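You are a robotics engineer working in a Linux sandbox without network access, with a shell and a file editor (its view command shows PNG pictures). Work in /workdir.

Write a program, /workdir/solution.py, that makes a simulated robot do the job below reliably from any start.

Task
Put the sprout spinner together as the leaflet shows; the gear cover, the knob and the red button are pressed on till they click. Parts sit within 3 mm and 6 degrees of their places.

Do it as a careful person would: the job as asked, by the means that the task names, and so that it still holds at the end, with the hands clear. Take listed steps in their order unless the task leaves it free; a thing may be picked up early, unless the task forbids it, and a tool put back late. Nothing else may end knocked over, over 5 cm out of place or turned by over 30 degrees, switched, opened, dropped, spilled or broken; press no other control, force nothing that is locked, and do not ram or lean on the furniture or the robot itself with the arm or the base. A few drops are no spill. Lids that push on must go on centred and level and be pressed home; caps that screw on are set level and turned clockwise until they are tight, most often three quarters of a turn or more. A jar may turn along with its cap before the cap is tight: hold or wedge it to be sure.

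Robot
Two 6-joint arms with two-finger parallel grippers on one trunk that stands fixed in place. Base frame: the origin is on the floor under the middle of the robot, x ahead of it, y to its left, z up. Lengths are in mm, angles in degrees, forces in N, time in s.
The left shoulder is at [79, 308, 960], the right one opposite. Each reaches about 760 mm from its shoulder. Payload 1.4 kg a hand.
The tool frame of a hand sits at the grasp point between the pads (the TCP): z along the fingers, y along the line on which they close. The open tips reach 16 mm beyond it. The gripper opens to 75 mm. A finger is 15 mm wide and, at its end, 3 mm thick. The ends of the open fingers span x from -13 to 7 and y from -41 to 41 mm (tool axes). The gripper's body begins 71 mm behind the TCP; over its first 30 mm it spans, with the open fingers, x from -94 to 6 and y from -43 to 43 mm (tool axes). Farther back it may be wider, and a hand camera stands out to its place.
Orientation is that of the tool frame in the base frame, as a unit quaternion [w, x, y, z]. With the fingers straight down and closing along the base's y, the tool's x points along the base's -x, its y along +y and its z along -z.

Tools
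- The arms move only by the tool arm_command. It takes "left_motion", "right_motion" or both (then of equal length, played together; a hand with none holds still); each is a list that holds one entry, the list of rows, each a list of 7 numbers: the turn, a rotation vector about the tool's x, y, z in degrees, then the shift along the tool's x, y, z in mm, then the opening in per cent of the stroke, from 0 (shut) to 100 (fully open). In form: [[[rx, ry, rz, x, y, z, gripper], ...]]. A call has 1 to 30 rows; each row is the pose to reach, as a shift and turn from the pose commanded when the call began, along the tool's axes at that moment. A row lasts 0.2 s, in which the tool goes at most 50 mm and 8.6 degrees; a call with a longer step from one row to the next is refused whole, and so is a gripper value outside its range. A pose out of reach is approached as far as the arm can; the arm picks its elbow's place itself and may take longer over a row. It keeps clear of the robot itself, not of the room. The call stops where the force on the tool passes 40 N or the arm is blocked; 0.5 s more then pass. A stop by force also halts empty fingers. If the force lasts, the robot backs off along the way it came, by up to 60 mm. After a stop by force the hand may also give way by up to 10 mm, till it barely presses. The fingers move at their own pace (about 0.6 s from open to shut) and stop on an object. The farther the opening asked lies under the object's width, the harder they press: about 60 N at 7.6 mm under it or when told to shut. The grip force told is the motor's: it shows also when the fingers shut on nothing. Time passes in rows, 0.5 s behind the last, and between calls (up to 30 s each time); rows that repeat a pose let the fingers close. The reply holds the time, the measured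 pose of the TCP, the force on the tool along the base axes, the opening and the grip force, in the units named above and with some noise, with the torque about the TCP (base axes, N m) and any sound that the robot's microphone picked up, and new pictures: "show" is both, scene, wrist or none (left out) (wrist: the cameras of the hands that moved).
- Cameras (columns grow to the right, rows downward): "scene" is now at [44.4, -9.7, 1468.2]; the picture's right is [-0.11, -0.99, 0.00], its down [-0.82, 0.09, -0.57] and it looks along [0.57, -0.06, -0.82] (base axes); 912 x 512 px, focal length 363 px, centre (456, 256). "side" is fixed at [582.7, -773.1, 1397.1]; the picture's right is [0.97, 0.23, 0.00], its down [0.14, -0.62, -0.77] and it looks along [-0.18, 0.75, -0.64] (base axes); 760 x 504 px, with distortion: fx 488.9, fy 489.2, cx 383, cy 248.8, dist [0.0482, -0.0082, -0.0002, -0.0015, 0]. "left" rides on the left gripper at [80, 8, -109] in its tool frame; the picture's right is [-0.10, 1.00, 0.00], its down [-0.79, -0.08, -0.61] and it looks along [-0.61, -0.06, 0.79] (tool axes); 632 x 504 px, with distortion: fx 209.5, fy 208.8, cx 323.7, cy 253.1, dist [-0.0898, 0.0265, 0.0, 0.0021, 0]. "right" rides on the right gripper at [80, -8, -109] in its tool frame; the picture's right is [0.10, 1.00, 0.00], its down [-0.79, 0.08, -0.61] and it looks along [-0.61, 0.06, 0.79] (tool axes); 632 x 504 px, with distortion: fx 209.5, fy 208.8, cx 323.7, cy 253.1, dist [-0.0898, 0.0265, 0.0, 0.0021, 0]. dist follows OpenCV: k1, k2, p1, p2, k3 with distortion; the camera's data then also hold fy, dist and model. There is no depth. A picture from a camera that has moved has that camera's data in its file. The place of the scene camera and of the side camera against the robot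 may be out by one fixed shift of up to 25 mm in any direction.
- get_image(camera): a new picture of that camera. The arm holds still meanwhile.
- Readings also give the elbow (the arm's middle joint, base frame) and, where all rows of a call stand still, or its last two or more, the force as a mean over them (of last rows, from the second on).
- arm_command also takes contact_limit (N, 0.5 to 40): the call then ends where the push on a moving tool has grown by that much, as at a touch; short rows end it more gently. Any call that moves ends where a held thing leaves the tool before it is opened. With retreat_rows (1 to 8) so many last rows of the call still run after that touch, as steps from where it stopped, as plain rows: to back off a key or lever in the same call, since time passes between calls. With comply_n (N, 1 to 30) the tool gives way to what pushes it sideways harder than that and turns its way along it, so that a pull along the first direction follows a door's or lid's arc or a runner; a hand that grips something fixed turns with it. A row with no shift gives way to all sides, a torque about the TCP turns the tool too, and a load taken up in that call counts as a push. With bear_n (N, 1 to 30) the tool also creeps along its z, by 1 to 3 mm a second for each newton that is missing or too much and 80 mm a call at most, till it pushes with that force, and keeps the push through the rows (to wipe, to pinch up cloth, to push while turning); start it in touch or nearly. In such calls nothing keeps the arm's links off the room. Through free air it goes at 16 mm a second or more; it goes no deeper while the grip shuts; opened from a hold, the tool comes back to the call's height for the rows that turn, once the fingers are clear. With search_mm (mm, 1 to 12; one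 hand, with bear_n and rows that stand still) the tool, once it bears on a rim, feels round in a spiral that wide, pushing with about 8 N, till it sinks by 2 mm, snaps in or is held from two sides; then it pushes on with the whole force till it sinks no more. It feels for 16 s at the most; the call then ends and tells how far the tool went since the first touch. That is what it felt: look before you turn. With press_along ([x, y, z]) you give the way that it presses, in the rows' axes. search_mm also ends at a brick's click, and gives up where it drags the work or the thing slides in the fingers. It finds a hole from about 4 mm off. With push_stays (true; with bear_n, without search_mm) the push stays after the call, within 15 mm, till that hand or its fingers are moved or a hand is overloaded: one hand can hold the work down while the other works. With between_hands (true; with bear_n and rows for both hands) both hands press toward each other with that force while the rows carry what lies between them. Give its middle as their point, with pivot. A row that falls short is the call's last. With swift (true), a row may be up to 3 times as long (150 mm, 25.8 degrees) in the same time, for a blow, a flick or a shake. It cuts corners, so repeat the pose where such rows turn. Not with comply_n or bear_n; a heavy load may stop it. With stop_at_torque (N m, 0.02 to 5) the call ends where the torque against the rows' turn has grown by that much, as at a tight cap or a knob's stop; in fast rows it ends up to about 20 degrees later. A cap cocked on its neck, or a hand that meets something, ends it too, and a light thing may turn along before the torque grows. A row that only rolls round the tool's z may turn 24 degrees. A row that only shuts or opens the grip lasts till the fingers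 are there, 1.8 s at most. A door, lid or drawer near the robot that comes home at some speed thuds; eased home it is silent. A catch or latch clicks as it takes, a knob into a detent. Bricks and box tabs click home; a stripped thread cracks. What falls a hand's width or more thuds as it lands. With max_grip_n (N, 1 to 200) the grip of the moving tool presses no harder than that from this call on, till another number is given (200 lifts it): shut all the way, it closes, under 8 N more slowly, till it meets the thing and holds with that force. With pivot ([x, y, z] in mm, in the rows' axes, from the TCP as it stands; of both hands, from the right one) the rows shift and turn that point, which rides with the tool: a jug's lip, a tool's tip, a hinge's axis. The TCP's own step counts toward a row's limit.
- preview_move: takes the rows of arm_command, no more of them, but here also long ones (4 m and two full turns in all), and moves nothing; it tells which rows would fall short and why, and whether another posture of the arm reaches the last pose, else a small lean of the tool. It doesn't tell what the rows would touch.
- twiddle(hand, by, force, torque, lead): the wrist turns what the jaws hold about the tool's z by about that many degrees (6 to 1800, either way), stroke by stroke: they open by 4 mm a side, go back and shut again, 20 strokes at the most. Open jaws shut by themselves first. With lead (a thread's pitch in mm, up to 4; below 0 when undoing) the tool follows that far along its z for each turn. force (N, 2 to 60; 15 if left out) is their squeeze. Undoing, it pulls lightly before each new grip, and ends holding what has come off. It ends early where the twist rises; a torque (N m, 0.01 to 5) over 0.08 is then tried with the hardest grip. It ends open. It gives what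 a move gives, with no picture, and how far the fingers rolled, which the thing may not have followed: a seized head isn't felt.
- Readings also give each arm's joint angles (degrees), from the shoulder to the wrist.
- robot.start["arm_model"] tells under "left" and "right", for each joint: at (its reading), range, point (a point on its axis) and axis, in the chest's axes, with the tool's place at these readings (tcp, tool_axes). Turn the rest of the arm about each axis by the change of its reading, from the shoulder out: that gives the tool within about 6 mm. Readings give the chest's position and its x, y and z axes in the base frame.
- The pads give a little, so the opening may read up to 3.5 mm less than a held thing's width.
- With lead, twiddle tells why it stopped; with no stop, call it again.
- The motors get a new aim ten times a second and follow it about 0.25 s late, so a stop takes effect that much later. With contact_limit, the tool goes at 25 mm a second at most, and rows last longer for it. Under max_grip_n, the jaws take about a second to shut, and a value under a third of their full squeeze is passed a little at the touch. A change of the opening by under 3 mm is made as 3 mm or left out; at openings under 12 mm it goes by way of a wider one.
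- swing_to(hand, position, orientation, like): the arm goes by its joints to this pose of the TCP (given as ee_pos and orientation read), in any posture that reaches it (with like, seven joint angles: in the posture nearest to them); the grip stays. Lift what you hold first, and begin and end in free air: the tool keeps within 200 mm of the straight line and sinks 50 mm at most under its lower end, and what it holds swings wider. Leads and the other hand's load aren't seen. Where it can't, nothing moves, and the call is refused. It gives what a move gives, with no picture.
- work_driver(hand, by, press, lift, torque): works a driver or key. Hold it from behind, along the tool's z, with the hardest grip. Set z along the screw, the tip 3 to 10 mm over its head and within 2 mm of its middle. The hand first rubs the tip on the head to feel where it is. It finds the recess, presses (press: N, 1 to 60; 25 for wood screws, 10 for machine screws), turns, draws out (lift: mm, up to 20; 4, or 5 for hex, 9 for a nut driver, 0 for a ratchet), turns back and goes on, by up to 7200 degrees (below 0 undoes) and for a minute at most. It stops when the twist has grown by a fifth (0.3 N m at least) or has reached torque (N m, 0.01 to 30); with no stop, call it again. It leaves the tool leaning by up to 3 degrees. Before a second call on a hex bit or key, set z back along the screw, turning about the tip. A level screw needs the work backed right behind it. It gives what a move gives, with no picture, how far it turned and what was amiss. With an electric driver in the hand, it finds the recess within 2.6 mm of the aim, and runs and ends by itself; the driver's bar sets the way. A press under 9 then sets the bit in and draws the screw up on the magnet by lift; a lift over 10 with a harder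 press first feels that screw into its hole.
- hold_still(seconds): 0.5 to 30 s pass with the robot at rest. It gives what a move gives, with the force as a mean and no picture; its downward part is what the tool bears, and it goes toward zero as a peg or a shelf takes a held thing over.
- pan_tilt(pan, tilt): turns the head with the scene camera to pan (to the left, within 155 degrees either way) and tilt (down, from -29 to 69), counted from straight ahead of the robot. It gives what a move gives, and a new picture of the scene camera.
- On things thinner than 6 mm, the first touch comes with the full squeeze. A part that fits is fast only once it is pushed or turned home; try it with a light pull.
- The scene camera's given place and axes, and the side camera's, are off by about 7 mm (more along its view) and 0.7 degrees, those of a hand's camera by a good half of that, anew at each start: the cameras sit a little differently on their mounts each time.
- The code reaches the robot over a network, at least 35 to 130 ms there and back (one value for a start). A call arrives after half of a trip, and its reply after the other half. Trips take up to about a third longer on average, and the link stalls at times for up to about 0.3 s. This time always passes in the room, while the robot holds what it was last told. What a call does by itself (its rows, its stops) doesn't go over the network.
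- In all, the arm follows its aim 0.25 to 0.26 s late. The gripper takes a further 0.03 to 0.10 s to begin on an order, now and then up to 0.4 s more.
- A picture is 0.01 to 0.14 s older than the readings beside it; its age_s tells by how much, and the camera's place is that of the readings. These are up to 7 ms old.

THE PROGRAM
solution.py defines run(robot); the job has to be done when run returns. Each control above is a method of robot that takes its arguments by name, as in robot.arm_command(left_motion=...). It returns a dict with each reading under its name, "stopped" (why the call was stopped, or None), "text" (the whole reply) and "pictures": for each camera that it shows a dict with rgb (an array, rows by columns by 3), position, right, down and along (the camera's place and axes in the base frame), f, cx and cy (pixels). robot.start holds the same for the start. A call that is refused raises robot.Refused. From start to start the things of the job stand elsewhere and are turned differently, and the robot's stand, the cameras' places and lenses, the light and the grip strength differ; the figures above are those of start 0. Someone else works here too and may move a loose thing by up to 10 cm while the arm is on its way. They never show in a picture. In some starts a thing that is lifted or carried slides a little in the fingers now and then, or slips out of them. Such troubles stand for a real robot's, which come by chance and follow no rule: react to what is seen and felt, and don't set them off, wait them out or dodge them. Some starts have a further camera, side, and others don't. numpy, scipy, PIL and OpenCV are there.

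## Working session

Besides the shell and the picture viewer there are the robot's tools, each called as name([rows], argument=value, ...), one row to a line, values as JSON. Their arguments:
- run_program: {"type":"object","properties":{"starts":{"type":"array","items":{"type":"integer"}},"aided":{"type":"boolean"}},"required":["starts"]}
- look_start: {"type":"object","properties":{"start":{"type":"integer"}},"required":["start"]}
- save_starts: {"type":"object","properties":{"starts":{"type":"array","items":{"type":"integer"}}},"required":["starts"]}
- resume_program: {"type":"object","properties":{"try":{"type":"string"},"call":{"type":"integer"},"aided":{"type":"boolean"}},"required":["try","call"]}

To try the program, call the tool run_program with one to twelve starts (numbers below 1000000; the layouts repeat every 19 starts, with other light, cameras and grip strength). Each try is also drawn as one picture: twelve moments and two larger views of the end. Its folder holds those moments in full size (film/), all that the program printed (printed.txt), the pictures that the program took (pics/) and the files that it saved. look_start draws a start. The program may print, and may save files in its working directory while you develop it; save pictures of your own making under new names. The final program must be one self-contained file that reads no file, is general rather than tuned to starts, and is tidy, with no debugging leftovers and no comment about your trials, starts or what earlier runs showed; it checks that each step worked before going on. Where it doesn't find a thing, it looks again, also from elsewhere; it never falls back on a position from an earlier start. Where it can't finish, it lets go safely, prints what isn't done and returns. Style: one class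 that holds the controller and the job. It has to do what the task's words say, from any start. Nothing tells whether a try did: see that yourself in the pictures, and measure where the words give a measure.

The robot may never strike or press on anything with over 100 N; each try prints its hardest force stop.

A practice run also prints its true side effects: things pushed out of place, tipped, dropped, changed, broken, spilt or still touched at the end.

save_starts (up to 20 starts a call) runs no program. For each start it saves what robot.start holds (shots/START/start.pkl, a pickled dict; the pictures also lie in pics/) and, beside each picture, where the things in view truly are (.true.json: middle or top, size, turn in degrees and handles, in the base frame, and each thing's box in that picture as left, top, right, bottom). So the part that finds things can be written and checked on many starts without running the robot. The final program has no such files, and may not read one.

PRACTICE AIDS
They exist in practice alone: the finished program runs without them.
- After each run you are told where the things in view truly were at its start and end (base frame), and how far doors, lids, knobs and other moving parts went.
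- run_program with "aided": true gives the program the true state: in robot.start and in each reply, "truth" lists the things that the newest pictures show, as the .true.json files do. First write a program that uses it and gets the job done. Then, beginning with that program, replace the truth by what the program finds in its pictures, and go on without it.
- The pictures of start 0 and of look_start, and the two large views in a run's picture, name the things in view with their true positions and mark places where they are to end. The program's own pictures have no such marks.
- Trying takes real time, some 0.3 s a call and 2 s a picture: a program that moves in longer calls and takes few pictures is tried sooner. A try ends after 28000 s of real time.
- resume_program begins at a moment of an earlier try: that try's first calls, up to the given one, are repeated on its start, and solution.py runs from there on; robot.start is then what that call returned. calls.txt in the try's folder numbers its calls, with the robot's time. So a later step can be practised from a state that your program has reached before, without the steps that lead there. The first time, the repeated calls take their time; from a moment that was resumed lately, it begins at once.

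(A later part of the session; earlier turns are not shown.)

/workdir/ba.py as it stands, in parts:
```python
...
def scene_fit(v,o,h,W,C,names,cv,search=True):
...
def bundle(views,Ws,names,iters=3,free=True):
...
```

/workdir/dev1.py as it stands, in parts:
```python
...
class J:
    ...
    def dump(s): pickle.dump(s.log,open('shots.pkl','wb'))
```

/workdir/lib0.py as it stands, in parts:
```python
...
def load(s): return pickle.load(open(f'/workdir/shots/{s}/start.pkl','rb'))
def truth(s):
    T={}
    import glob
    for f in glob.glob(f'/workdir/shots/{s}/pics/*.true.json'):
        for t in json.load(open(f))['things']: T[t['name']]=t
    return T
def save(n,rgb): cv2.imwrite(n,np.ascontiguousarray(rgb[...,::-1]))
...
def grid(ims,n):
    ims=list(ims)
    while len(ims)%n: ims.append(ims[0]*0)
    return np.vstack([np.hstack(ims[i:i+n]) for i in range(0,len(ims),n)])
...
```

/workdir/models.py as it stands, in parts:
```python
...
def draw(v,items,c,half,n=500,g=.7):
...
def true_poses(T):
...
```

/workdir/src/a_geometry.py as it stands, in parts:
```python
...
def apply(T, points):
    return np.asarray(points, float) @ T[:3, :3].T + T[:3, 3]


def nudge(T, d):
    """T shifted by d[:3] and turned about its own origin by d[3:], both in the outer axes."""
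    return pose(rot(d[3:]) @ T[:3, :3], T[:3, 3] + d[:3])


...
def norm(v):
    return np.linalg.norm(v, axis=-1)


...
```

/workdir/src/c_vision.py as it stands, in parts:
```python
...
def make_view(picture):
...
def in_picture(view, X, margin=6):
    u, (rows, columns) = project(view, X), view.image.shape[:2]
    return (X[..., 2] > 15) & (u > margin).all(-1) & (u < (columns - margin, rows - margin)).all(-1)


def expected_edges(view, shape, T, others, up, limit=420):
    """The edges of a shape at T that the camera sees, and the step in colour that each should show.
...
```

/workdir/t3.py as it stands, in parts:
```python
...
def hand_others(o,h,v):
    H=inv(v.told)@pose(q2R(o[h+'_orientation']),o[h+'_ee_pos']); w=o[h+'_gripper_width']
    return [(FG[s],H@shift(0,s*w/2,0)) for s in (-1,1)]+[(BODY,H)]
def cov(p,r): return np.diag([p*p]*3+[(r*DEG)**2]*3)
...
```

```bash
cd /workdir; export OMP_NUM_THREADS=1; cat > t4.py <<'E'
import ba
from ba import *
views,Ws,W0=pickle.load(open('v/views.pkl','rb')); ba.W0.update(W0)
# slim
for a in views:
    a.o={k:v for k,v in a.o.items() if k not in('text','truth','rows')}; a.o['pictures']={a.h:a.o['pictures'][a.h]}
print(len(views),np.sort([a.q for a in views]).round(2))
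for run,s in (('004_start2',2),('005_start18',18)):
    S=pickle.load(open(f'runs/{run}/shots.pkl','rb'))
    key=100+s; Ws[key]=true_poses(truth(s)); W0[key]=dict(Ws[key])
    for o in S:
        if 'pictures' not in o or not o['pictures']: continue
        h=o['hand']
        if h not in ('left','right') or h not in o['pictures']: continue
        if o['tag'] not in [m[3] for m in M.values()]: continue
        v=make_view(o['pictures'][h]); best=None
        for k in range(4):
            C0=v.told if k==0 else nudge(v.told,np.random.randn(6)*np.r_[5,5,5,[.025]*3])
            r=scene_fit(v,o,h,Ws[key],C0,list(M),cov(7,2.5))
            if r and (best is None or r[3].quality>best[3].quality): best=r
        if best is None: continue
        print(s,h,o['tag'],np.round(o[h+'_joint angles']),gap(best[0],v.told)*np.r_[1,1,1,[57.3]*3],round(best[3].quality,2),int(best[3].count))
        o={k:v for k,v in o.items() if k not in('text','truth','rows')}; o['pictures']={h:o['pictures'][h]}
        views.append(Record(s=key,h=h,o=o,C=best[0],q=best[3].quality))
pickle.dump((views,Ws,W0),open('v/views2.pkl','wb'))
E
time python3 t4.py
```

```text
0.28420472145080566
132 [0.33 0.35 0.36 0.36 0.36 0.36 0.36 0.37 0.37 0.38 0.39 0.39 0.39 0.4  0.4  0.41 0.41 0.41 0.42 0.42 0.42 0.43 0.43 0.43 0.43 0.44 0.44 0.45 0.45 0.45 0.45 0.45 0.45 0.45 0.45 0.45 0.45 0.46 0.46
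 0.46 0.46 0.46 0.46 0.47 0.47 0.47 0.48 0.48 0.48 0.48 0.48 0.48 0.49 0.49 0.49 0.49 0.49 0.49 0.5  0.5  0.5  0.5  0.5  0.5  0.5  0.5  0.5  0.51 0.51 0.51 0.51 0.51 0.51 0.51 0.51 0.51 0.51 0.52
 0.52 0.52 0.52 0.52 0.52 0.52 0.53 0.53 0.53 0.53 0.53 0.53 0.53 0.53 0.53 0.53 0.53 0.53 0.54 0.54 0.54 0.54 0.55 0.55 0.55 0.55 0.55 0.55 0.56 0.56 0.56 0.56 0.56 0.56 0.56 0.57 0.57 0.59 0.59
 0.59 0.59 0.6  0.61 0.61 0.61 0.63 0.63 0.63 0.64 0.65 0.66 0.67 0.73 0.76]
2 right spinner lid [ 4. 71.  0. 32. 78. 90. -0.] [-4.18  3.08  0.38  0.37 -0.47 -1.54] 0.32 847
2 right spinner lid [ 4. 70.  0. 36. 74. 90. -0.] [-4.42  1.68 -0.36  0.62 -0.54 -1.33] 0.37 653
2 right spinner lid [ 4. 45.  0. 84. 32. 90. -0.] [-5.06 -0.58 -1.25  1.34 -1.04 -0.73] 0.42 599
2 right spinner lid [  9.  51.   0.  70.  58.  90. -65.] [-6.68 -4.8  -1.05  0.85 -1.4  -0.97] 0.37 612
2 right spinner lid [-0. 52.  0. 70. 59. 90. 65.] [ 0.39  2.24  0.93  0.44 -0.94 -1.51] 0.46 698
2 right large gear [ 9. 59.  0. 61. 79. 90. -0.] [-8.01  1.45 -1.87  0.38 -2.15 -1.38] 0.48 983
2 right large gear [ 9. 41.  0. 90. 50. 90. -0.] [-6.56  0.36 -0.76  0.83 -1.56 -1.39] 0.39 1158
2 right large gear [  9.  25.   0. 116.  19.  90.   0.] [-6.57  1.    0.53  0.97 -1.35 -1.17] 0.43 1178
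2 right large gear [ 16.  30.   0. 106.  43.  90. -63.] [-8.14 -5.83  0.23  1.18 -1.65 -1.07] 0.41 741
2 right large gear [  3.  31.   0. 106.  44.  90.  63.] [ 2.54  8.82  1.91 -0.65 -1.02 -2.29] 0.4 552
2 right spinner crank [-9. 49.  0. 83. 68. 90.  0.] [-4.63 -2.73 -2.43  0.87 -1.34 -0.98] 0.41 453
2 right spinner crank [ -8.  32.   0. 107.  42.  90.   0.] [-8.76  0.38 -1.89  0.37 -2.5  -1.18] 0.4 604
2 right spinner crank [ -8.  17.   0. 129.  14.  90.  -0.] [-7.46  0.69 -0.22  0.65 -1.95 -0.74] 0.5 839
2 right spinner crank [ -2.  22.   0. 121.  37.  90. -62.] [-10.05  -4.22  -1.19   0.83  -2.49  -1.34] 0.61 499
2 right spinner crank [-17.  23.   0. 120.  37.  90.  62.] [ 0.14  1.44  6.51  0.73 -1.06 -1.2 ] 0.47 713
2 right crank knob [-14.  69.   0.  36.  80.  90.   0.] [-4.64 -1.06 -2.79  0.53 -1.75 -1.48] 0.44 573
2 right crank knob [-14.  62.   0.  51.  67.  90.   0.] [-4.4  -1.48 -2.24  0.77 -1.3  -1.49] 0.59 395
2 right crank knob [-14.  41.   0.  90.  29.  90.  -0.] [-6.12  1.03  1.29  0.54 -1.17 -1.23] 0.62 402
2 right crank knob [ -9.  47.   0.  77.  55.  90. -64.] [-8.09 -4.54 -0.71  0.49 -1.96 -1.05] 0.6 644
2 right crank knob [-20.  48.   0.  77.  55.  90.  64.] [-1.78  2.86  2.71 -0.13 -1.86 -0.67] 0.52 603
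2 right gear cover [39. 75.  0. 23. 93. 90.  0.] [-6.3   1.62  0.58  1.13 -1.35 -1.15] 0.42 628
2 right gear cover [39. 55.  0. 60. 64. 90.  1.] [-14.14  -3.09  -4.29   0.3   -1.15  -0.77] 0.4 668
2 right gear cover [39. 38.  0. 94. 28. 89.  1.] [-10.07  -0.93   0.03   1.11  -0.93  -0.81] 0.42 720
2 right gear cover [ 45.  46.   0.  81.  52.  90. -64.] [-3.25 -8.12 -0.06  1.43 -0.3  -1.14] 0.36 668
2 right gear cover [35. 48.  0. 80. 52. 90. 64.] [-6.14  3.95 -0.88  0.71 -1.4  -0.92] 0.36 787
2 right spinner bowl [30. 62.  0. 33. 67. 90. -0.] [-9.91  1.61 -2.63  1.09 -1.46 -1.02] 0.31 675
2 right spinner bowl [30. 65.  0. 27. 69. 90. -0.] [-9.26  1.52 -2.8   1.03 -1.32 -1.01] 0.3 636
2 right spinner bowl [30. 61.  0. 39. 62. 90. -0.] [-6.44 -0.1  -2.8   1.09 -1.   -0.55] 0.29 620
2 right spinner bowl [ 36.  62.   0.  34.  76.  91. -65.] [ 3.7   0.23  4.04 -0.25  0.03 -0.01] 0.36 732
2 right spinner bowl [ 35.  70.   0.  19.  83.  91. -50.] [-0.44  3.63 11.44  1.09 -2.6  -0.35] 0.38 845
2 left small gear [32. 31.  0. 85. 69. 90. -0.] [-1.62 -9.34 -2.93  0.5  -2.23  1.3 ] 0.57 736
2 left small gear [ 31.  14.   0. 108.  44.  90.  -0.] [ 0.81 -6.51  1.26 -0.15 -0.92  1.33] 0.48 1308
2 left small gear [ 31.  -1.   0. 130.  17.  90.   0.] [-2.33 -4.3   1.11 -0.82 -1.34  1.26] 0.48 996
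2 left small gear [ 26.   5.   0. 121.  40.  89.  62.] [ 2.68 -1.58  0.75  0.13 -1.26  1.58] 0.4 1069
2 left small gear [ 41.   5.   0. 120.  40.  92. -62.] [-0.34 -9.33  9.24  1.17  0.2   1.48] 0.46 821
2 left brake button [-2. 33.  0. 88. 67. 83. -6.] [ 2.79 -1.82 -2.92  0.53 -1.29  1.4 ] 0.52 456
2 left brake button [ -3.  17.   0. 109.  42.  82.  -5.] [ 2.3  -2.97  0.52 -0.   -0.76  1.38] 0.55 802
2 left brake button [ -4.   2.   0. 132.  14.  80.  -3.] [ 0.49 -2.22  2.21 -0.87 -0.94  1.33] 0.5 810
2 left brake button [-12.   9.   0. 123.  38.  80.  57.] [ 3.09  2.54  2.99  0.04 -0.23  1.58] 0.55 537
2 left brake button [  4.   5.   0. 124.  37.  83. -67.] [-3.89 -2.58  0.94 -0.54 -0.88  1.68] 0.54 671
2 left drive plate [-9. 42.  0. 63. 66. 80. -5.] [ 7.    1.02  1.24 -0.4   0.27  1.38] 0.48 590
2 left drive plate [-9. 42.  0. 64. 63. 80. -5.] [ 3.09 -0.83 -0.47 -0.2  -0.47  1.75] 0.46 539
2 left drive plate [-9. 23.  0. 97. 29. 79. -2.] [ 0.73 -3.46  1.24 -0.81 -0.82  1.69] 0.46 523
2 left drive plate [-15.  30.   0.  85.  54.  79.  59.] [ 1.98  6.12 -1.02 -0.56 -0.7   1.58] 0.53 566
2 left drive plate [ -4.  28.   0.  87.  53.  81. -69.] [-2.28 -2.33  1.22 -0.38 -0.27  1.83] 0.5 695
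2 left spinner basket [16. 32.  0. 65. 60. 86. -2.] [ 1.41 -4.52  0.45 -0.45 -0.93  1.57] 0.4 889
2 left spinner basket [16. 32.  0. 67. 57. 86. -2.] [ 0.84 -5.15  0.61 -0.49 -0.95  1.44] 0.42 878
2 left spinner basket [16. 22.  0. 85. 39. 85. -1.] [-0.03 -4.96  0.07 -0.72 -1.3   1.29] 0.37 568
2 left spinner basket [11. 30.  0. 71. 65. 85. 62.] [-0.91 -1.6  -2.6   0.59 -1.86  1.46] 0.42 754
2 left spinner basket [ 22.  29.   0.  72.  65.  87. -66.] [-3.82 -6.23  3.98  0.15 -0.69  1.68] 0.5 477
2 left spinner bowl [27. 22.  0. 69. 57. 88. -0.] [-0.13 -7.49  4.96 -0.4  -0.73  1.31] 0.5 511
2 left spinner bowl [27. 22.  0. 69. 57. 88. -0.] [-0.67 -7.31  4.74 -0.42 -0.77  1.36] 0.49 511
2 left spinner bowl [27. 22.  0. 69. 57. 88. -0.] [-0.72 -7.55  5.08 -0.38 -0.75  1.38] 0.5 509
2 left spinner bowl [23. 22.  0. 70. 67. 86. 64.] [-0.05  2.44  2.81 -0.55 -1.47  1.02] 0.58 352
2 left spinner bowl [27. 28.  0. 58. 72. 88. 18.] [ 0.32 -5.97  1.81 -0.21 -1.36  1.62] 0.62 314
18 left small gear [26. 45.  0. 91. 64. 90.  0.] [13.26  0.61 16.25  1.71  3.65  3.77] 0.52 397
18 left small gear [ 26.  28.   0. 114.  39.  90.   0.] [ 5.28  3.77 15.28  0.6   4.18  3.23] 0.55 536
18 left small gear [ 25.  13.   0. 135.  12.  90.   0.] [-0.11  6.04 10.22  0.17  4.86  2.57] 0.57 620
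18 left small gear [ 19.  23.   0. 120.  37.  90.  53.] [13.23  2.55 14.47  0.06  4.92  3.21] 0.43 520
18 left small gear [ 32.  24.   0. 119.  38.  90. -53.] [1.12 7.18 8.28 2.56 2.99 3.7 ] 0.47 502
18 left brake button [-6. 66.  0. 50. 80. 90. -0.] [11.39  1.11 14.82 -1.64  4.41  4.01] 0.35 1047
18 left brake button [-5. 47.  0. 83. 50. 90.  0.] [ 2.64 -3.24 10.64 -1.44  2.39  3.96] 0.39 833
18 left brake button [ -5.  31.   0. 111.  19.  90.   0.] [ 2.82 -0.75 11.95 -3.11  5.23  2.39] 0.38 814
18 left brake button [-10.  42.   0.  91.  48.  90.  55.] [15.74 -1.99 11.35 -1.37  5.12  3.33] 0.4 585
18 left brake button [ -0.  42.   0.  91.  48.  90. -54.] [ 1.72  4.72  5.22 -2.12  4.44  3.8 ] 0.47 638
18 left drive plate [-20.  67.   0.  46.  79.  90.  -0.] [ 2.72 -1.33  9.65 -3.61  3.23  4.37] 0.43 713
18 left drive plate [-20.  50.   0.  74.  55.  90.  -0.] [ 9.96 -0.55 15.36 -3.78  2.62  3.87] 0.4 559
18 left drive plate [-20.  34.   0. 105.  22.  90.  -0.] [ 4.56 -6.93 11.06 -4.35  4.28  3.46] 0.38 568
18 left drive plate [-25.  45.   0.  84.  51.  90.  55.] [14.55 -2.56 12.75 -3.44  3.58  3.75] 0.59 298
18 left drive plate [-15.  45.   0.  84.  52.  90. -55.] [ 2.93 -1.55  5.42 -2.85  4.14  3.77] 0.45 658
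18 left spinner basket [ 7. 66.  0. 34. 74. 90.  0.] [-11.93  -2.77  -1.07   0.44   6.59   3.06] 0.22 608
18 left spinner basket [ 7. 67.  0. 35. 75. 90.  0.] [-4.12 11.48  6.01 -1.6   3.26  2.32] 0.29 602
18 left spinner basket [ 7. 47.  0. 74. 40. 90.  0.] [ 12.08 -21.27  12.85  -2.32  -1.61   6.68] 0.22 536
18 left spinner basket [ 3. 64.  0. 39. 76. 90. 56.] [ 5.16  4.36 13.07 -1.42  3.33  3.88] 0.41 755
18 left spinner basket [ 5. 73.  0. 29. 69. 93. 17.] [ 6.49  8.95 -3.16 -0.76  3.98 -1.76] 0.1 295
18 left gear cover [ 7. 39.  0. 99. 73. 91. -0.] [13.84 -8.01  6.43  2.02  2.57  4.16] 0.57 201
18 left gear cover [  7.  22.   0. 117.  53.  91.  -0.] [11.41  4.9  18.39 -1.37  4.41  3.12] 0.51 406
18 left gear cover [  7.   3.   0. 135.  34.  91.  -1.] [ 6.69  0.8  17.57 -1.37  5.67  2.88] 0.55 676
18 left gear cover [ -1.  17.   0. 121.  53.  92.  52.] [23.32 -7.23  6.57  1.38  4.5   0.15] 0.31 465
18 left gear cover [ 14.  17.   0. 121.  53.  90. -53.] [ 2.28 13.35  3.83 -2.19  2.79  3.28] 0.42 554
18 right spinner lid [14. 70.  0. 37. 70. 90.  0.] [ 4.61 -3.01  8.   -0.55  2.93  0.08] 0.38 808
18 right spinner lid [14. 70.  0. 37. 71. 90.  0.] [ 4.08 -2.59  7.28 -0.81  2.62 -0.17] 0.38 800
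18 right spinner lid [14. 48.  0. 79. 32. 90.  0.] [ 0.94 -4.54  5.01 -0.8   2.44  0.27] 0.43 693
18 right spinner lid [ 18.  64.   0.  49.  67.  90. -55.] [ 8.29 -3.91  4.66 -0.82  2.76  0.47] 0.37 527
18 right spinner lid [10. 65.  0. 48. 68. 90. 55.] [ 2.31 -0.78  4.11 -0.94  2.41 -0.08] 0.51 364
18 right large gear [20. 48.  0. 82. 69. 90. -0.] [ 6.33  3.16  7.28 -2.1   1.63  0.31] 0.5 317
18 right large gear [ 20.  31.   0. 106.  43.  90.   0.] [ 4.54 -3.7  12.38 -0.72  2.79  0.16] 0.51 509
18 right large gear [ 20.  16.   0. 129.  16.  90.   0.] [ 1.22 -8.24  6.11 -0.92  2.04  0.92] 0.47 710
18 right large gear [ 26.  26.   0. 113.  41.  90. -53.] [ 7.84 -4.2   8.67 -0.87  2.55  0.02] 0.43 647
18 right large gear [ 14.  27.   0. 112.  41.  90.  54.] [-3.67  4.02  5.74 -2.97  1.1   0.14] 0.43 444
18 right spinner crank [-2. 68.  0. 41. 79. 90.  0.] [ 6.76 -0.85  9.38  0.13  2.93 -0.15] 0.45 682
18 right spinner crank [-3. 57.  0. 61. 62. 90.  0.] [ 2.11  0.34  8.67 -0.16  2.22 -0.2 ] 0.61 493
18 right spinner crank [-3. 39.  0. 96. 26. 90.  0.] [-2.1   0.78  6.67 -0.25  2.3  -0.28] 0.61 501
18 right spinner crank [  2.  51.   0.  71.  57.  90. -55.] [ 6.57  0.74 11.29 -1.59  2.77  0.23] 0.53 652
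18 right spinner crank [-7. 52.  0. 71. 58. 90. 55.] [3.15 2.09 8.54 0.42 3.19 0.19] 0.53 509
18 right crank knob [-12.  53.   0.  77.  70.  90.   0.] [ 4.66 -0.5  12.6   0.11  1.6  -0.46] 0.44 423
18 right crank knob [-12.  36.   0. 104.  41.  90.   0.] [ 0.54 -1.03  9.36  0.95  2.1  -0.35] 0.46 420
18 right crank knob [-11.  21.   0. 127.  12.  90.   0.] [-0.4  -0.25  8.47  0.59  2.47  0.29] 0.48 579
18 right crank knob [ -6.  31.   0. 110.  39.  90. -54.] [ 1.25  9.35 16.77 -4.1   1.74  0.02] 0.72 128
18 right crank knob [-18.  31.   0. 110.  39.  90.  54.] [-1.66  5.36  7.93  0.06  1.53  0.67] 0.66 251
real	0m35.136s
user	0m34.144s
sys	0m0.768s
```

View /workdir/start0/pics/000_scene.png

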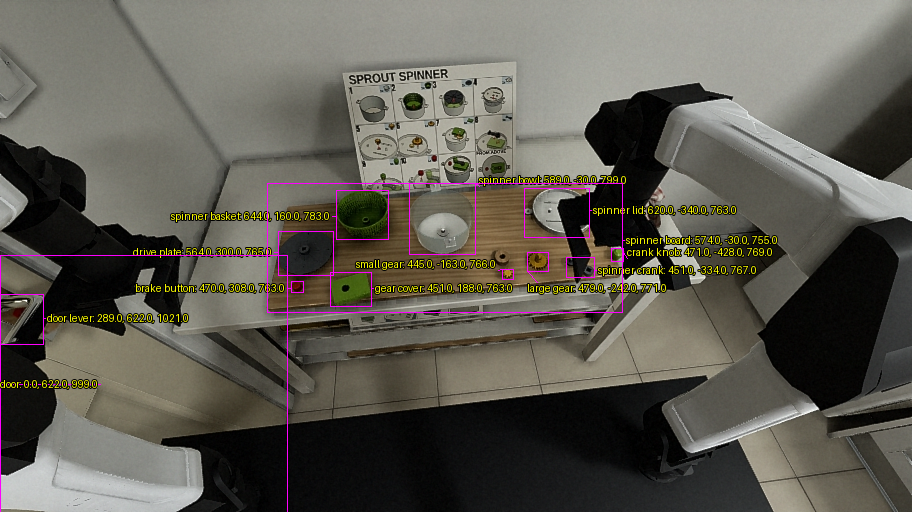

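```bash
cd /workdir; export OMP_NUM_THREADS=1; cat > t5.py <<'E'
import ba
from ba import *
views,Ws,W0=pickle.load(open('v/views2.pkl','rb')); ba.W0.update(W0)
views=[a for a in views if a.q>.28]
bundle(views,Ws,list(M),int(sys.argv[1]))
for k in PAR: print(k,PAR[k])
json.dump(PAR,open('par.json','w'))
pickle.dump((views,Ws,W0),open('v/views2.pkl','wb'))
E
time python3 t5.py 8
```

```text
0.2942318916320801
iter 0 rms 0.258 {'lid': 0.28, 'large': 0.1, 'crank': 0.42, 'knob': 0.38, 'board': 0.36, 'ring': 0.11, 'bowl': 0.13, 'small': 0.17, 'cover': 0.3, 'basket': 0.18, 'plate': 0.36, 'button': 0.36}
iter 1 rms 0.252 {'lid': 0.31, 'large': 0.1, 'crank': 0.43, 'knob': 0.4, 'board': 0.37, 'ring': 0.11, 'bowl': 0.14, 'small': 0.18, 'cover': 0.31, 'basket': 0.18, 'plate': 0.41, 'button': 0.42}
iter 2 rms 0.247 {'lid': 0.33, 'large': 0.1, 'crank': 0.44, 'knob': 0.4, 'board': 0.37, 'ring': 0.11, 'bowl': 0.15, 'small': 0.18, 'cover': 0.31, 'basket': 0.19, 'plate': 0.47, 'button': 0.46}
iter 3 rms 0.242 {'lid': 0.35, 'large': 0.09, 'crank': 0.45, 'knob': 0.41, 'board': 0.38, 'ring': 0.11, 'bowl': 0.15, 'small': 0.19, 'cover': 0.31, 'basket': 0.2, 'plate': 0.53, 'button': 0.46}
iter 4 rms 0.238 {'lid': 0.37, 'large': 0.09, 'crank': 0.45, 'knob': 0.41, 'board': 0.38, 'ring': 0.12, 'bowl': 0.16, 'small': 0.19, 'cover': 0.31, 'basket': 0.2, 'plate': 0.56, 'button': 0.46}
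iter 5 rms 0.236 {'lid': 0.38, 'large': 0.09, 'crank': 0.46, 'knob': 0.42, 'board': 0.39, 'ring': 0.12, 'bowl': 0.17, 'small': 0.2, 'cover': 0.31, 'basket': 0.2, 'plate': 0.57, 'button': 0.46}
iter 6 rms 0.235 {'lid': 0.4, 'large': 0.09, 'crank': 0.46, 'knob': 0.42, 'board': 0.39, 'ring': 0.12, 'bowl': 0.17, 'small': 0.2, 'cover': 0.31, 'basket': 0.21, 'plate': 0.57, 'button': 0.46}
iter 7 rms 0.234 {'lid': 0.4, 'large': 0.09, 'crank': 0.46, 'knob': 0.42, 'board': 0.39, 'ring': 0.12, 'bowl': 0.18, 'small': 0.2, 'cover': 0.31, 'basket': 0.21, 'plate': 0.57, 'button': 0.45}
lid {'R': 75, 't': 3.09, 'H': 15, 'fl': 3.8, 'ex': 86.32, 'er': 9.92, 'eh': 3.11, 'et': 4.4, 'ew': 7.3, 'hole': 6.84, 'gx': 31.6, 'gr': 3.54, 'gh': 13.8, 'bx': -47.27, 'br': 3.48, 'bh': 11.17, 'ry': 30.64, 'rw': 2.82, 'r0': -12.46, 'r1': 43.76, 'rh': 8.31}
bowl {'R': 61.39, 'fl': 2.25, 'sr': 12.63, 'sh': 6.49, 'pr': 4.33, 'ph': 18.21, 'ex': 86.69, 'e0': 74.24, 'e1': 97, 'ew': 11.63, 'z0': 72.69, 'z1': 76.07, 'er': 2.94, 'eh': 87}
basket {'R': 63.16, 'Ri': 58.95, 'H': 54, 'rz_': 50.44, 'rw': 61.6, 'rb': 48.33, 'fl': 3.51, 'tr': 8.81, 'ti': 4.86, 'th': 13.67}
plate {'R': 63, 'z0': 5.39, 'z1': 9.17, 'hr': 11.0, 'H': 19, 's': 8.85, 'sk': 57.88}
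small {'root': 7.56, 'tip': 11.77, 'w0': 3.36, 'w1': 1.51, 'z0': 14.08, 'H': 21, 's': 7.98, 'ph': -0.1}
large {'root': 19.55, 'tip': 23.89, 'w0': 2.78, 'w1': 0.88, 't': 8.13, 'r': 7.02, 'z1': 20.05, 'H': 30, 's': 10.08, 'ph': 0.28}
cover {'x0': -40, 'x1': 40, 'w': 29, 'H': 15, 'hx': 10.48, 'hr': 7.91, 't': 2}
crank {'R': 11.96, 'H': 11.39, 's': 10.62, 'L': 43.93, 'r': 9.97, 'w': 6.72, 'z0': 5.49, 'pr': 3.76, 'ph': 23}
knob {'r0': 8.53, 'R': 11.48, 'z1': 21.01, 'r2': 7.66, 'H': 26}
button {'R': 9.82, 'z1': 12.31, 'r2': 8.55, 'H': 15}
board {'L': 400, 'W': 150, 'H': 16}
ring {'R': 14.03, 'r': 5.71, 'H': 15.37}
real	1m28.942s
user	1m28.182s
sys	0m0.595s
```

```bash
cd /workdir; export OMP_NUM_THREADS=1; cat > t6.py <<'E'
import ba
from ba import *
views,Ws,W0=pickle.load(open('v/views2.pkl','rb'))
k=sys.argv[1]; n=int(sys.argv[2]) if len(sys.argv)>2 else 4; skip=int(sys.argv[3]) if len(sys.argv)>3 else 0
c=(SH[k].low+SH[k].high)/2; L=[]
for a in views:
    if k not in Ws[a.s]: continue
    v=make_view(a.o['pictures'][a.h]); X=apply(inv(a.C)@Ws[a.s][k],c)
    if in_picture(v,X,60): L.append((norm(X),a,v))
L.sort(key=lambda x:x[0]); A=[];B=[]
for d,a,v in L[skip:]:
    I=inv(a.C); W=Ws[a.s]; T=I@W[k]
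    e=expected_edges(v,SH[k],T,hand_others(a.o,a.h,v)+[(SH['board'],I@W['board'])],I[:3,2])
    if e.shown<.8: continue
    print(a.s,a.h,round(d)); half=.43*norm(SH[k].high-SH[k].low)
    A.append(draw(v,[],apply(T,c),half,450)); B.append(draw(v,[(apply(T,e.P),(255,0,255))],apply(T,c),half,450))
    if len(A)==n: break
save('v/a.png',grid(A+B,len(A)))
E
python3 t6.py large
```

```text
0.324310302734375
102 right 145
102 right 157
118 right 164
102 right 164
```

View /workdir/v/a.png

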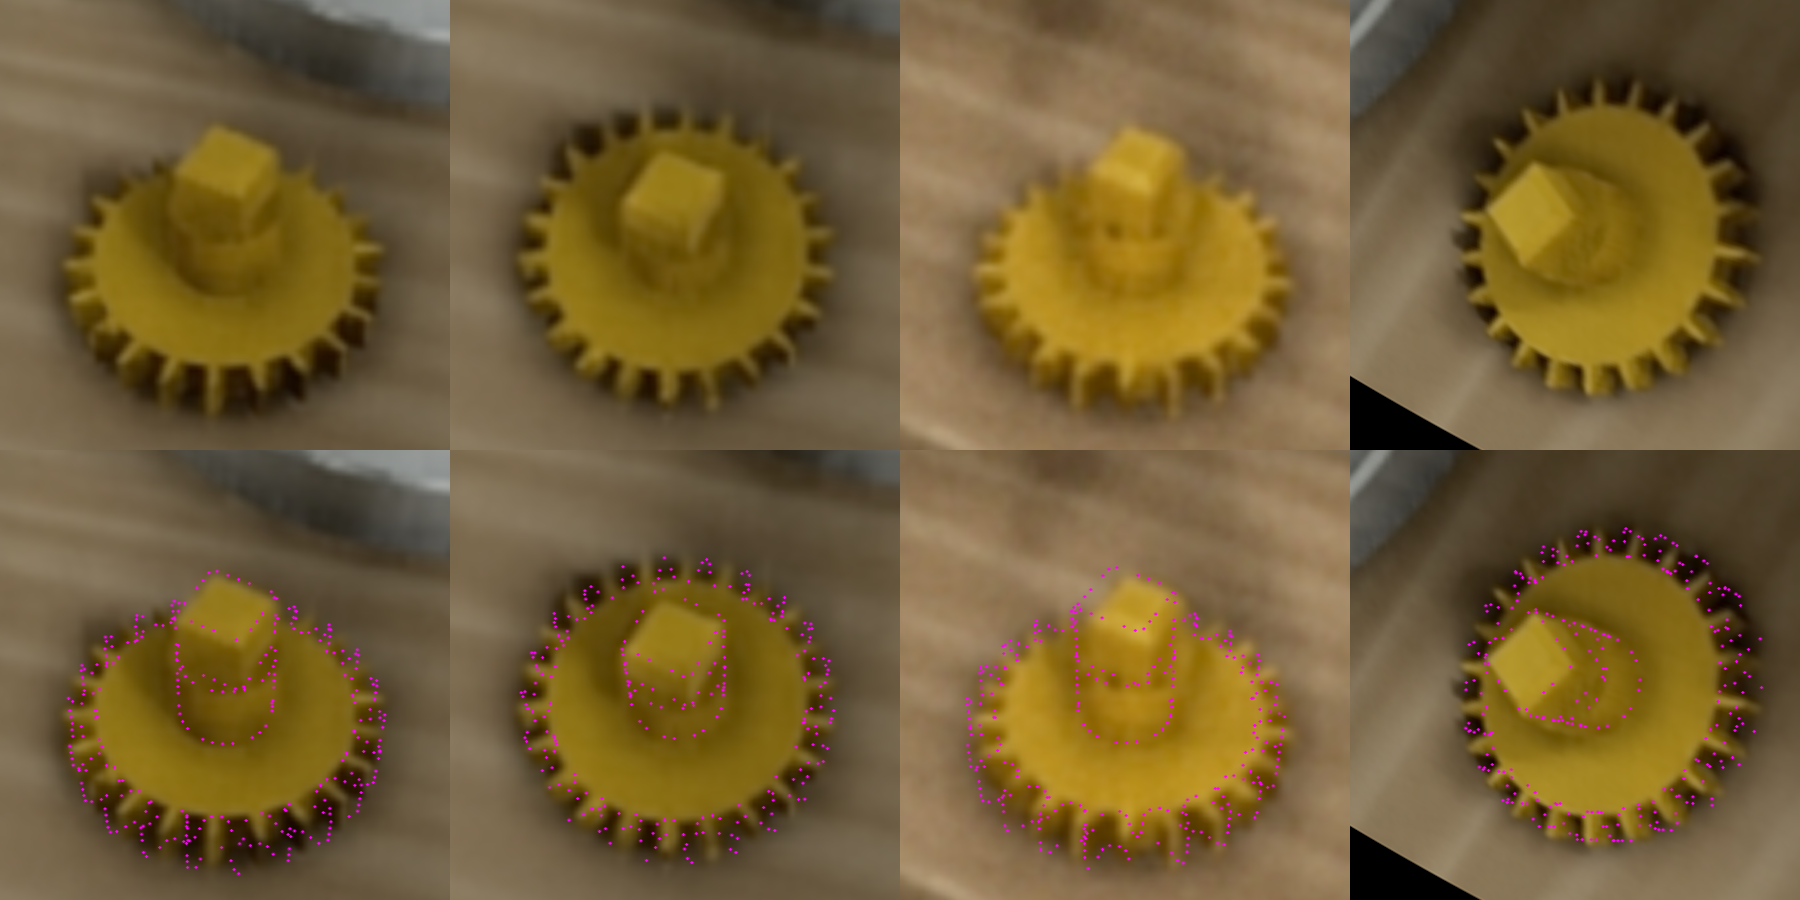

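```bash
cd /workdir; export OMP_NUM_THREADS=1; python3 t6.py small; cp v/a.png v/b.png; python3 t6.py bowl
```

```text
0.3012888431549072
118 left 167
118 left 174
118 left 175
118 left 178
0.31671929359436035
102 right 170
102 right 183
7 right 185
4 right 191
```

View /workdir/v/b.png

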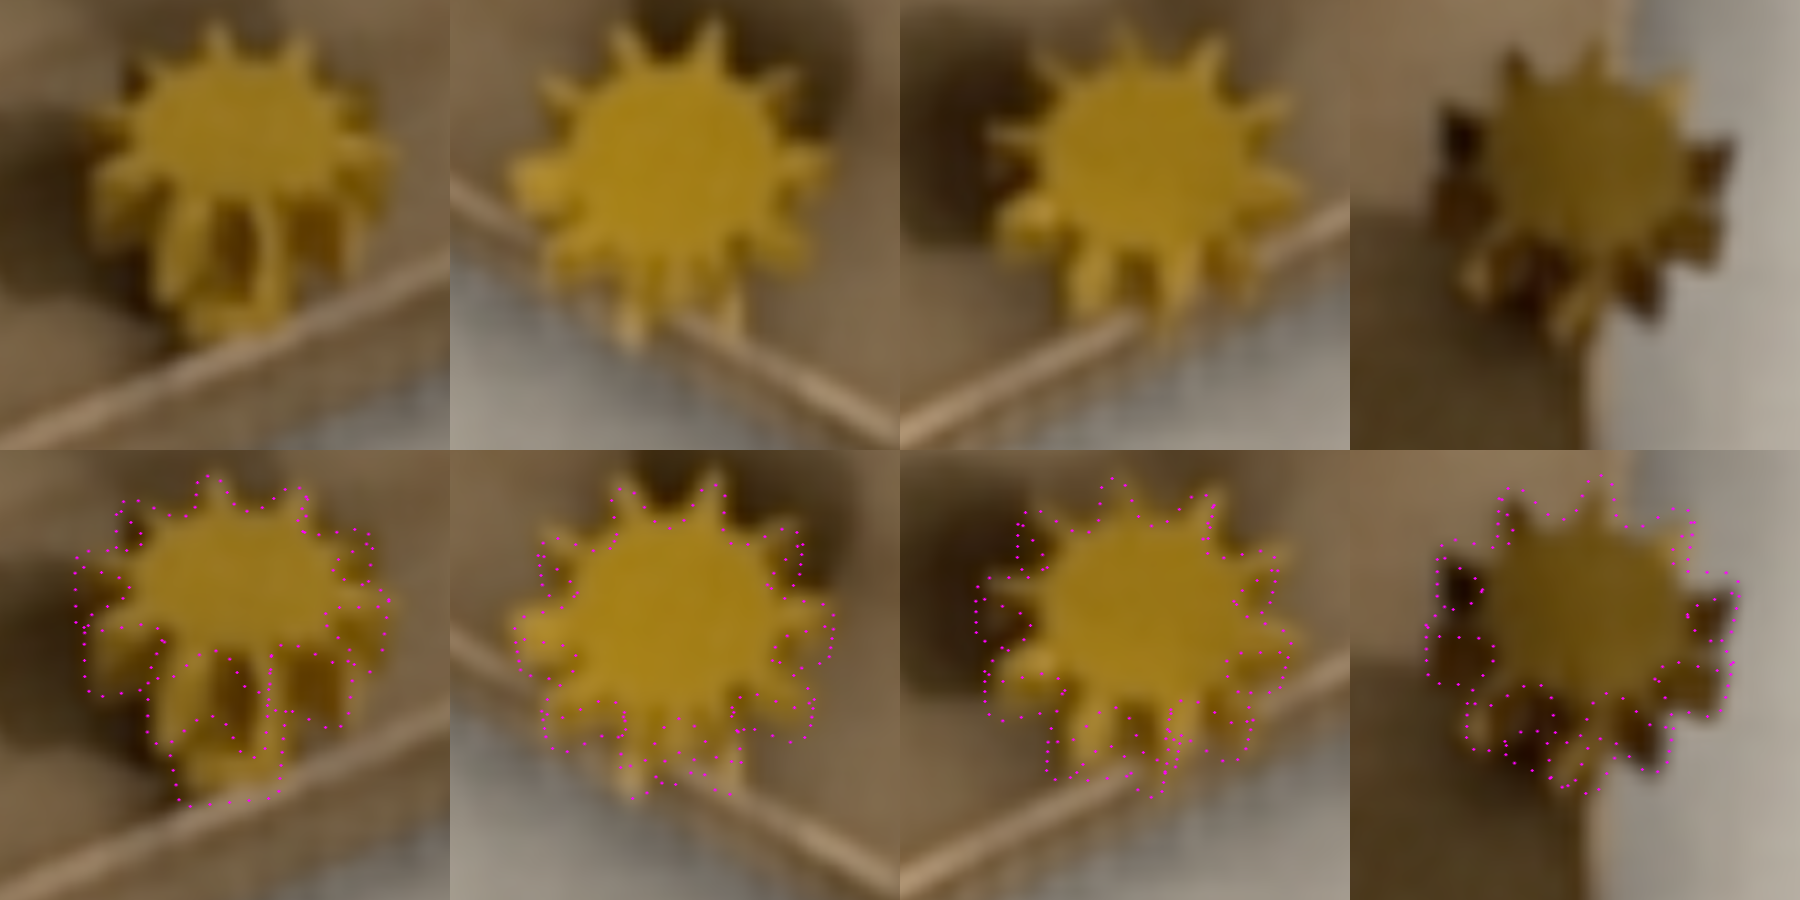

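View /workdir/v/a.png

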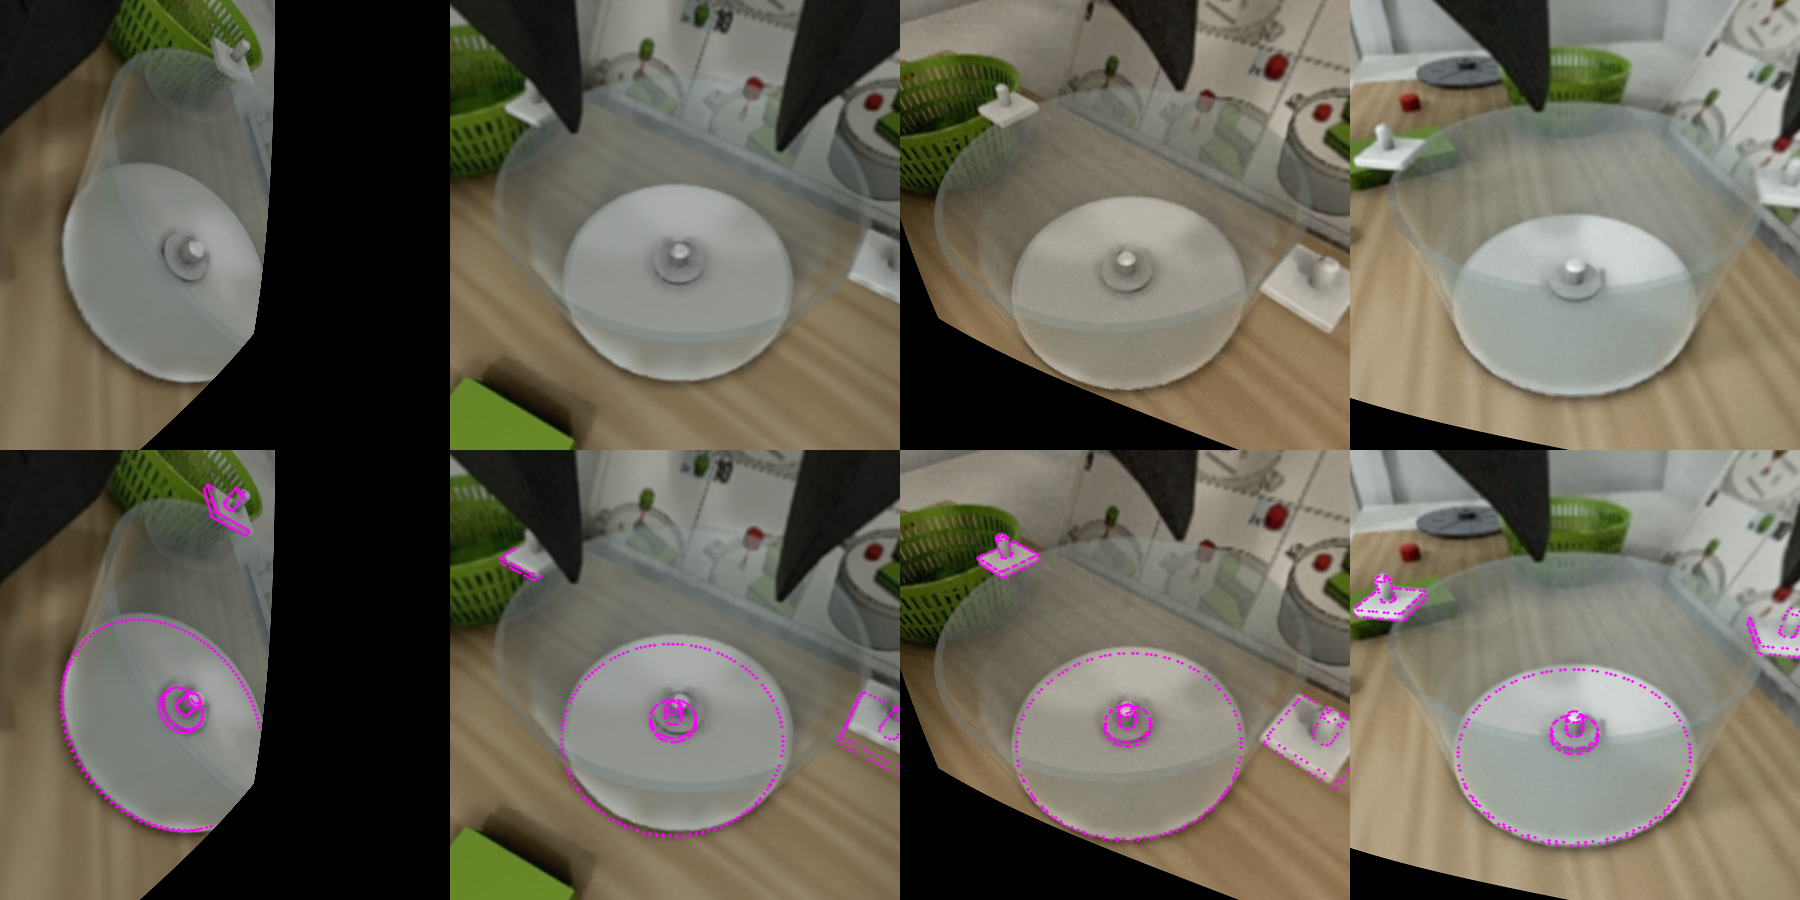

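```bash
cd /workdir; export OMP_NUM_THREADS=1; python3 - <<'E'
import json,pickle
P=json.load(open('par.json')); P['large'].update(ph=8.18,w0=2.4,w1=1.0); P['bowl'].update(R=63,fl=4,ex=86,ew=12,sh=7); P['lid'].update(ex=86,gx=32,bx=-48)
json.dump(P,open('par.json','w'))
from ba import *
views,Ws,W0=pickle.load(open('v/views2.pkl','rb')); del Ws[102]['bowl']; views=[a for a in views if not(a.s==102 and a.o['tag']=='spinner bowl')]
pickle.dump((views,Ws,W0),open('v/views2.pkl','wb'))
E
python3 t5.py 6;  python3 t6.py basket; cp v/a.png v/b.png; python3 t6.py lid 3
```

```text
0.34674930572509766
0.32692909240722656
iter 0 rms 0.235 {'lid': 0.4, 'large': 0.14, 'crank': 0.46, 'knob': 0.42, 'board': 0.4, 'ring': 0.12, 'bowl': 0.2, 'small': 0.2, 'cover': 0.32, 'basket': 0.21, 'plate': 0.57, 'button': 0.46}
iter 1 rms 0.232 {'lid': 0.41, 'large': 0.15, 'crank': 0.47, 'knob': 0.42, 'board': 0.4, 'ring': 0.12, 'bowl': 0.23, 'small': 0.21, 'cover': 0.32, 'basket': 0.22, 'plate': 0.57, 'button': 0.46}
iter 2 rms 0.231 {'lid': 0.42, 'large': 0.15, 'crank': 0.47, 'knob': 0.42, 'board': 0.4, 'ring': 0.12, 'bowl': 0.25, 'small': 0.21, 'cover': 0.32, 'basket': 0.22, 'plate': 0.57, 'button': 0.46}
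iter 3 rms 0.23 {'lid': 0.43, 'large': 0.16, 'crank': 0.47, 'knob': 0.42, 'board': 0.4, 'ring': 0.12, 'bowl': 0.27, 'small': 0.21, 'cover': 0.32, 'basket': 0.22, 'plate': 0.57, 'button': 0.45}
iter 4 rms 0.229 {'lid': 0.43, 'large': 0.16, 'crank': 0.47, 'knob': 0.42, 'board': 0.4, 'ring': 0.12, 'bowl': 0.28, 'small': 0.2, 'cover': 0.32, 'basket': 0.22, 'plate': 0.56, 'button': 0.45}
iter 5 rms 0.229 {'lid': 0.43, 'large': 0.16, 'crank': 0.47, 'knob': 0.42, 'board': 0.4, 'ring': 0.13, 'bowl': 0.29, 'small': 0.21, 'cover': 0.32, 'basket': 0.22, 'plate': 0.56, 'button': 0.45}
lid {'R': 75, 't': 3.06, 'H': 15, 'fl': 3.98, 'ex': 86.32, 'er': 9.92, 'eh': 3.12, 'et': 4.47, 'ew': 7.35, 'hole': 6.95, 'gx': 31.68, 'gr': 3.61, 'gh': 13.93, 'bx': -47.38, 'br': 3.43, 'bh': 11.23, 'ry': 30.71, 'rw': 3.13, 'r0': -12.23, 'r1': 43.49, 'rh': 8.84}
bowl {'R': 63.87, 'fl': 3.6, 'sr': 13.56, 'sh': 7.06, 'pr': 4.79, 'ph': 18.45, 'ex': 86.7, 'e0': 74.33, 'e1': 97, 'ew': 11.95, 'z0': 72.59, 'z1': 75.82, 'er': 2.86, 'eh': 87}
basket {'R': 63.21, 'Ri': 59.02, 'H': 54, 'rz_': 49.84, 'rw': 61.61, 'rb': 48.58, 'fl': 3.98, 'tr': 9.1, 'ti': 4.97, 'th': 13.68}
plate {'R': 63, 'z0': 5.41, 'z1': 9.19, 'hr': 11.0, 'H': 19, 's': 8.86, 'sk': 58.41}
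small {'root': 7.61, 'tip': 11.73, 'w0': 3.54, 'w1': 1.66, 'z0': 14.35, 'H': 21, 's': 7.98, 'ph': -0.12}
large {'root': 19.61, 'tip': 23.9, 'w0': 2.71, 'w1': 1.36, 't': 7.78, 'r': 6.93, 'z1': 19.74, 'H': 30, 's': 10.03, 'ph': 8.23}
cover {'x0': -40, 'x1': 40, 'w': 29, 'H': 15, 'hx': 10.34, 'hr': 7.9, 't': 2}
crank {'R': 11.93, 'H': 11.63, 's': 10.57, 'L': 43.87, 'r': 9.92, 'w': 6.7, 'z0': 5.79, 'pr': 3.82, 'ph': 23}
knob {'r0': 8.47, 'R': 11.48, 'z1': 21.02, 'r2': 7.65, 'H': 26}
button {'R': 9.82, 'z1': 12.24, 'r2': 8.69, 'H': 15}
board {'L': 400, 'W': 150, 'H': 16}
ring {'R': 13.91, 'r': 5.68, 'H': 15.55}
0.32590460777282715
118 left 182
118 left 186
118 left 188
7 left 234
0.30889892578125
118 right 156
102 right 158
102 right 162
```

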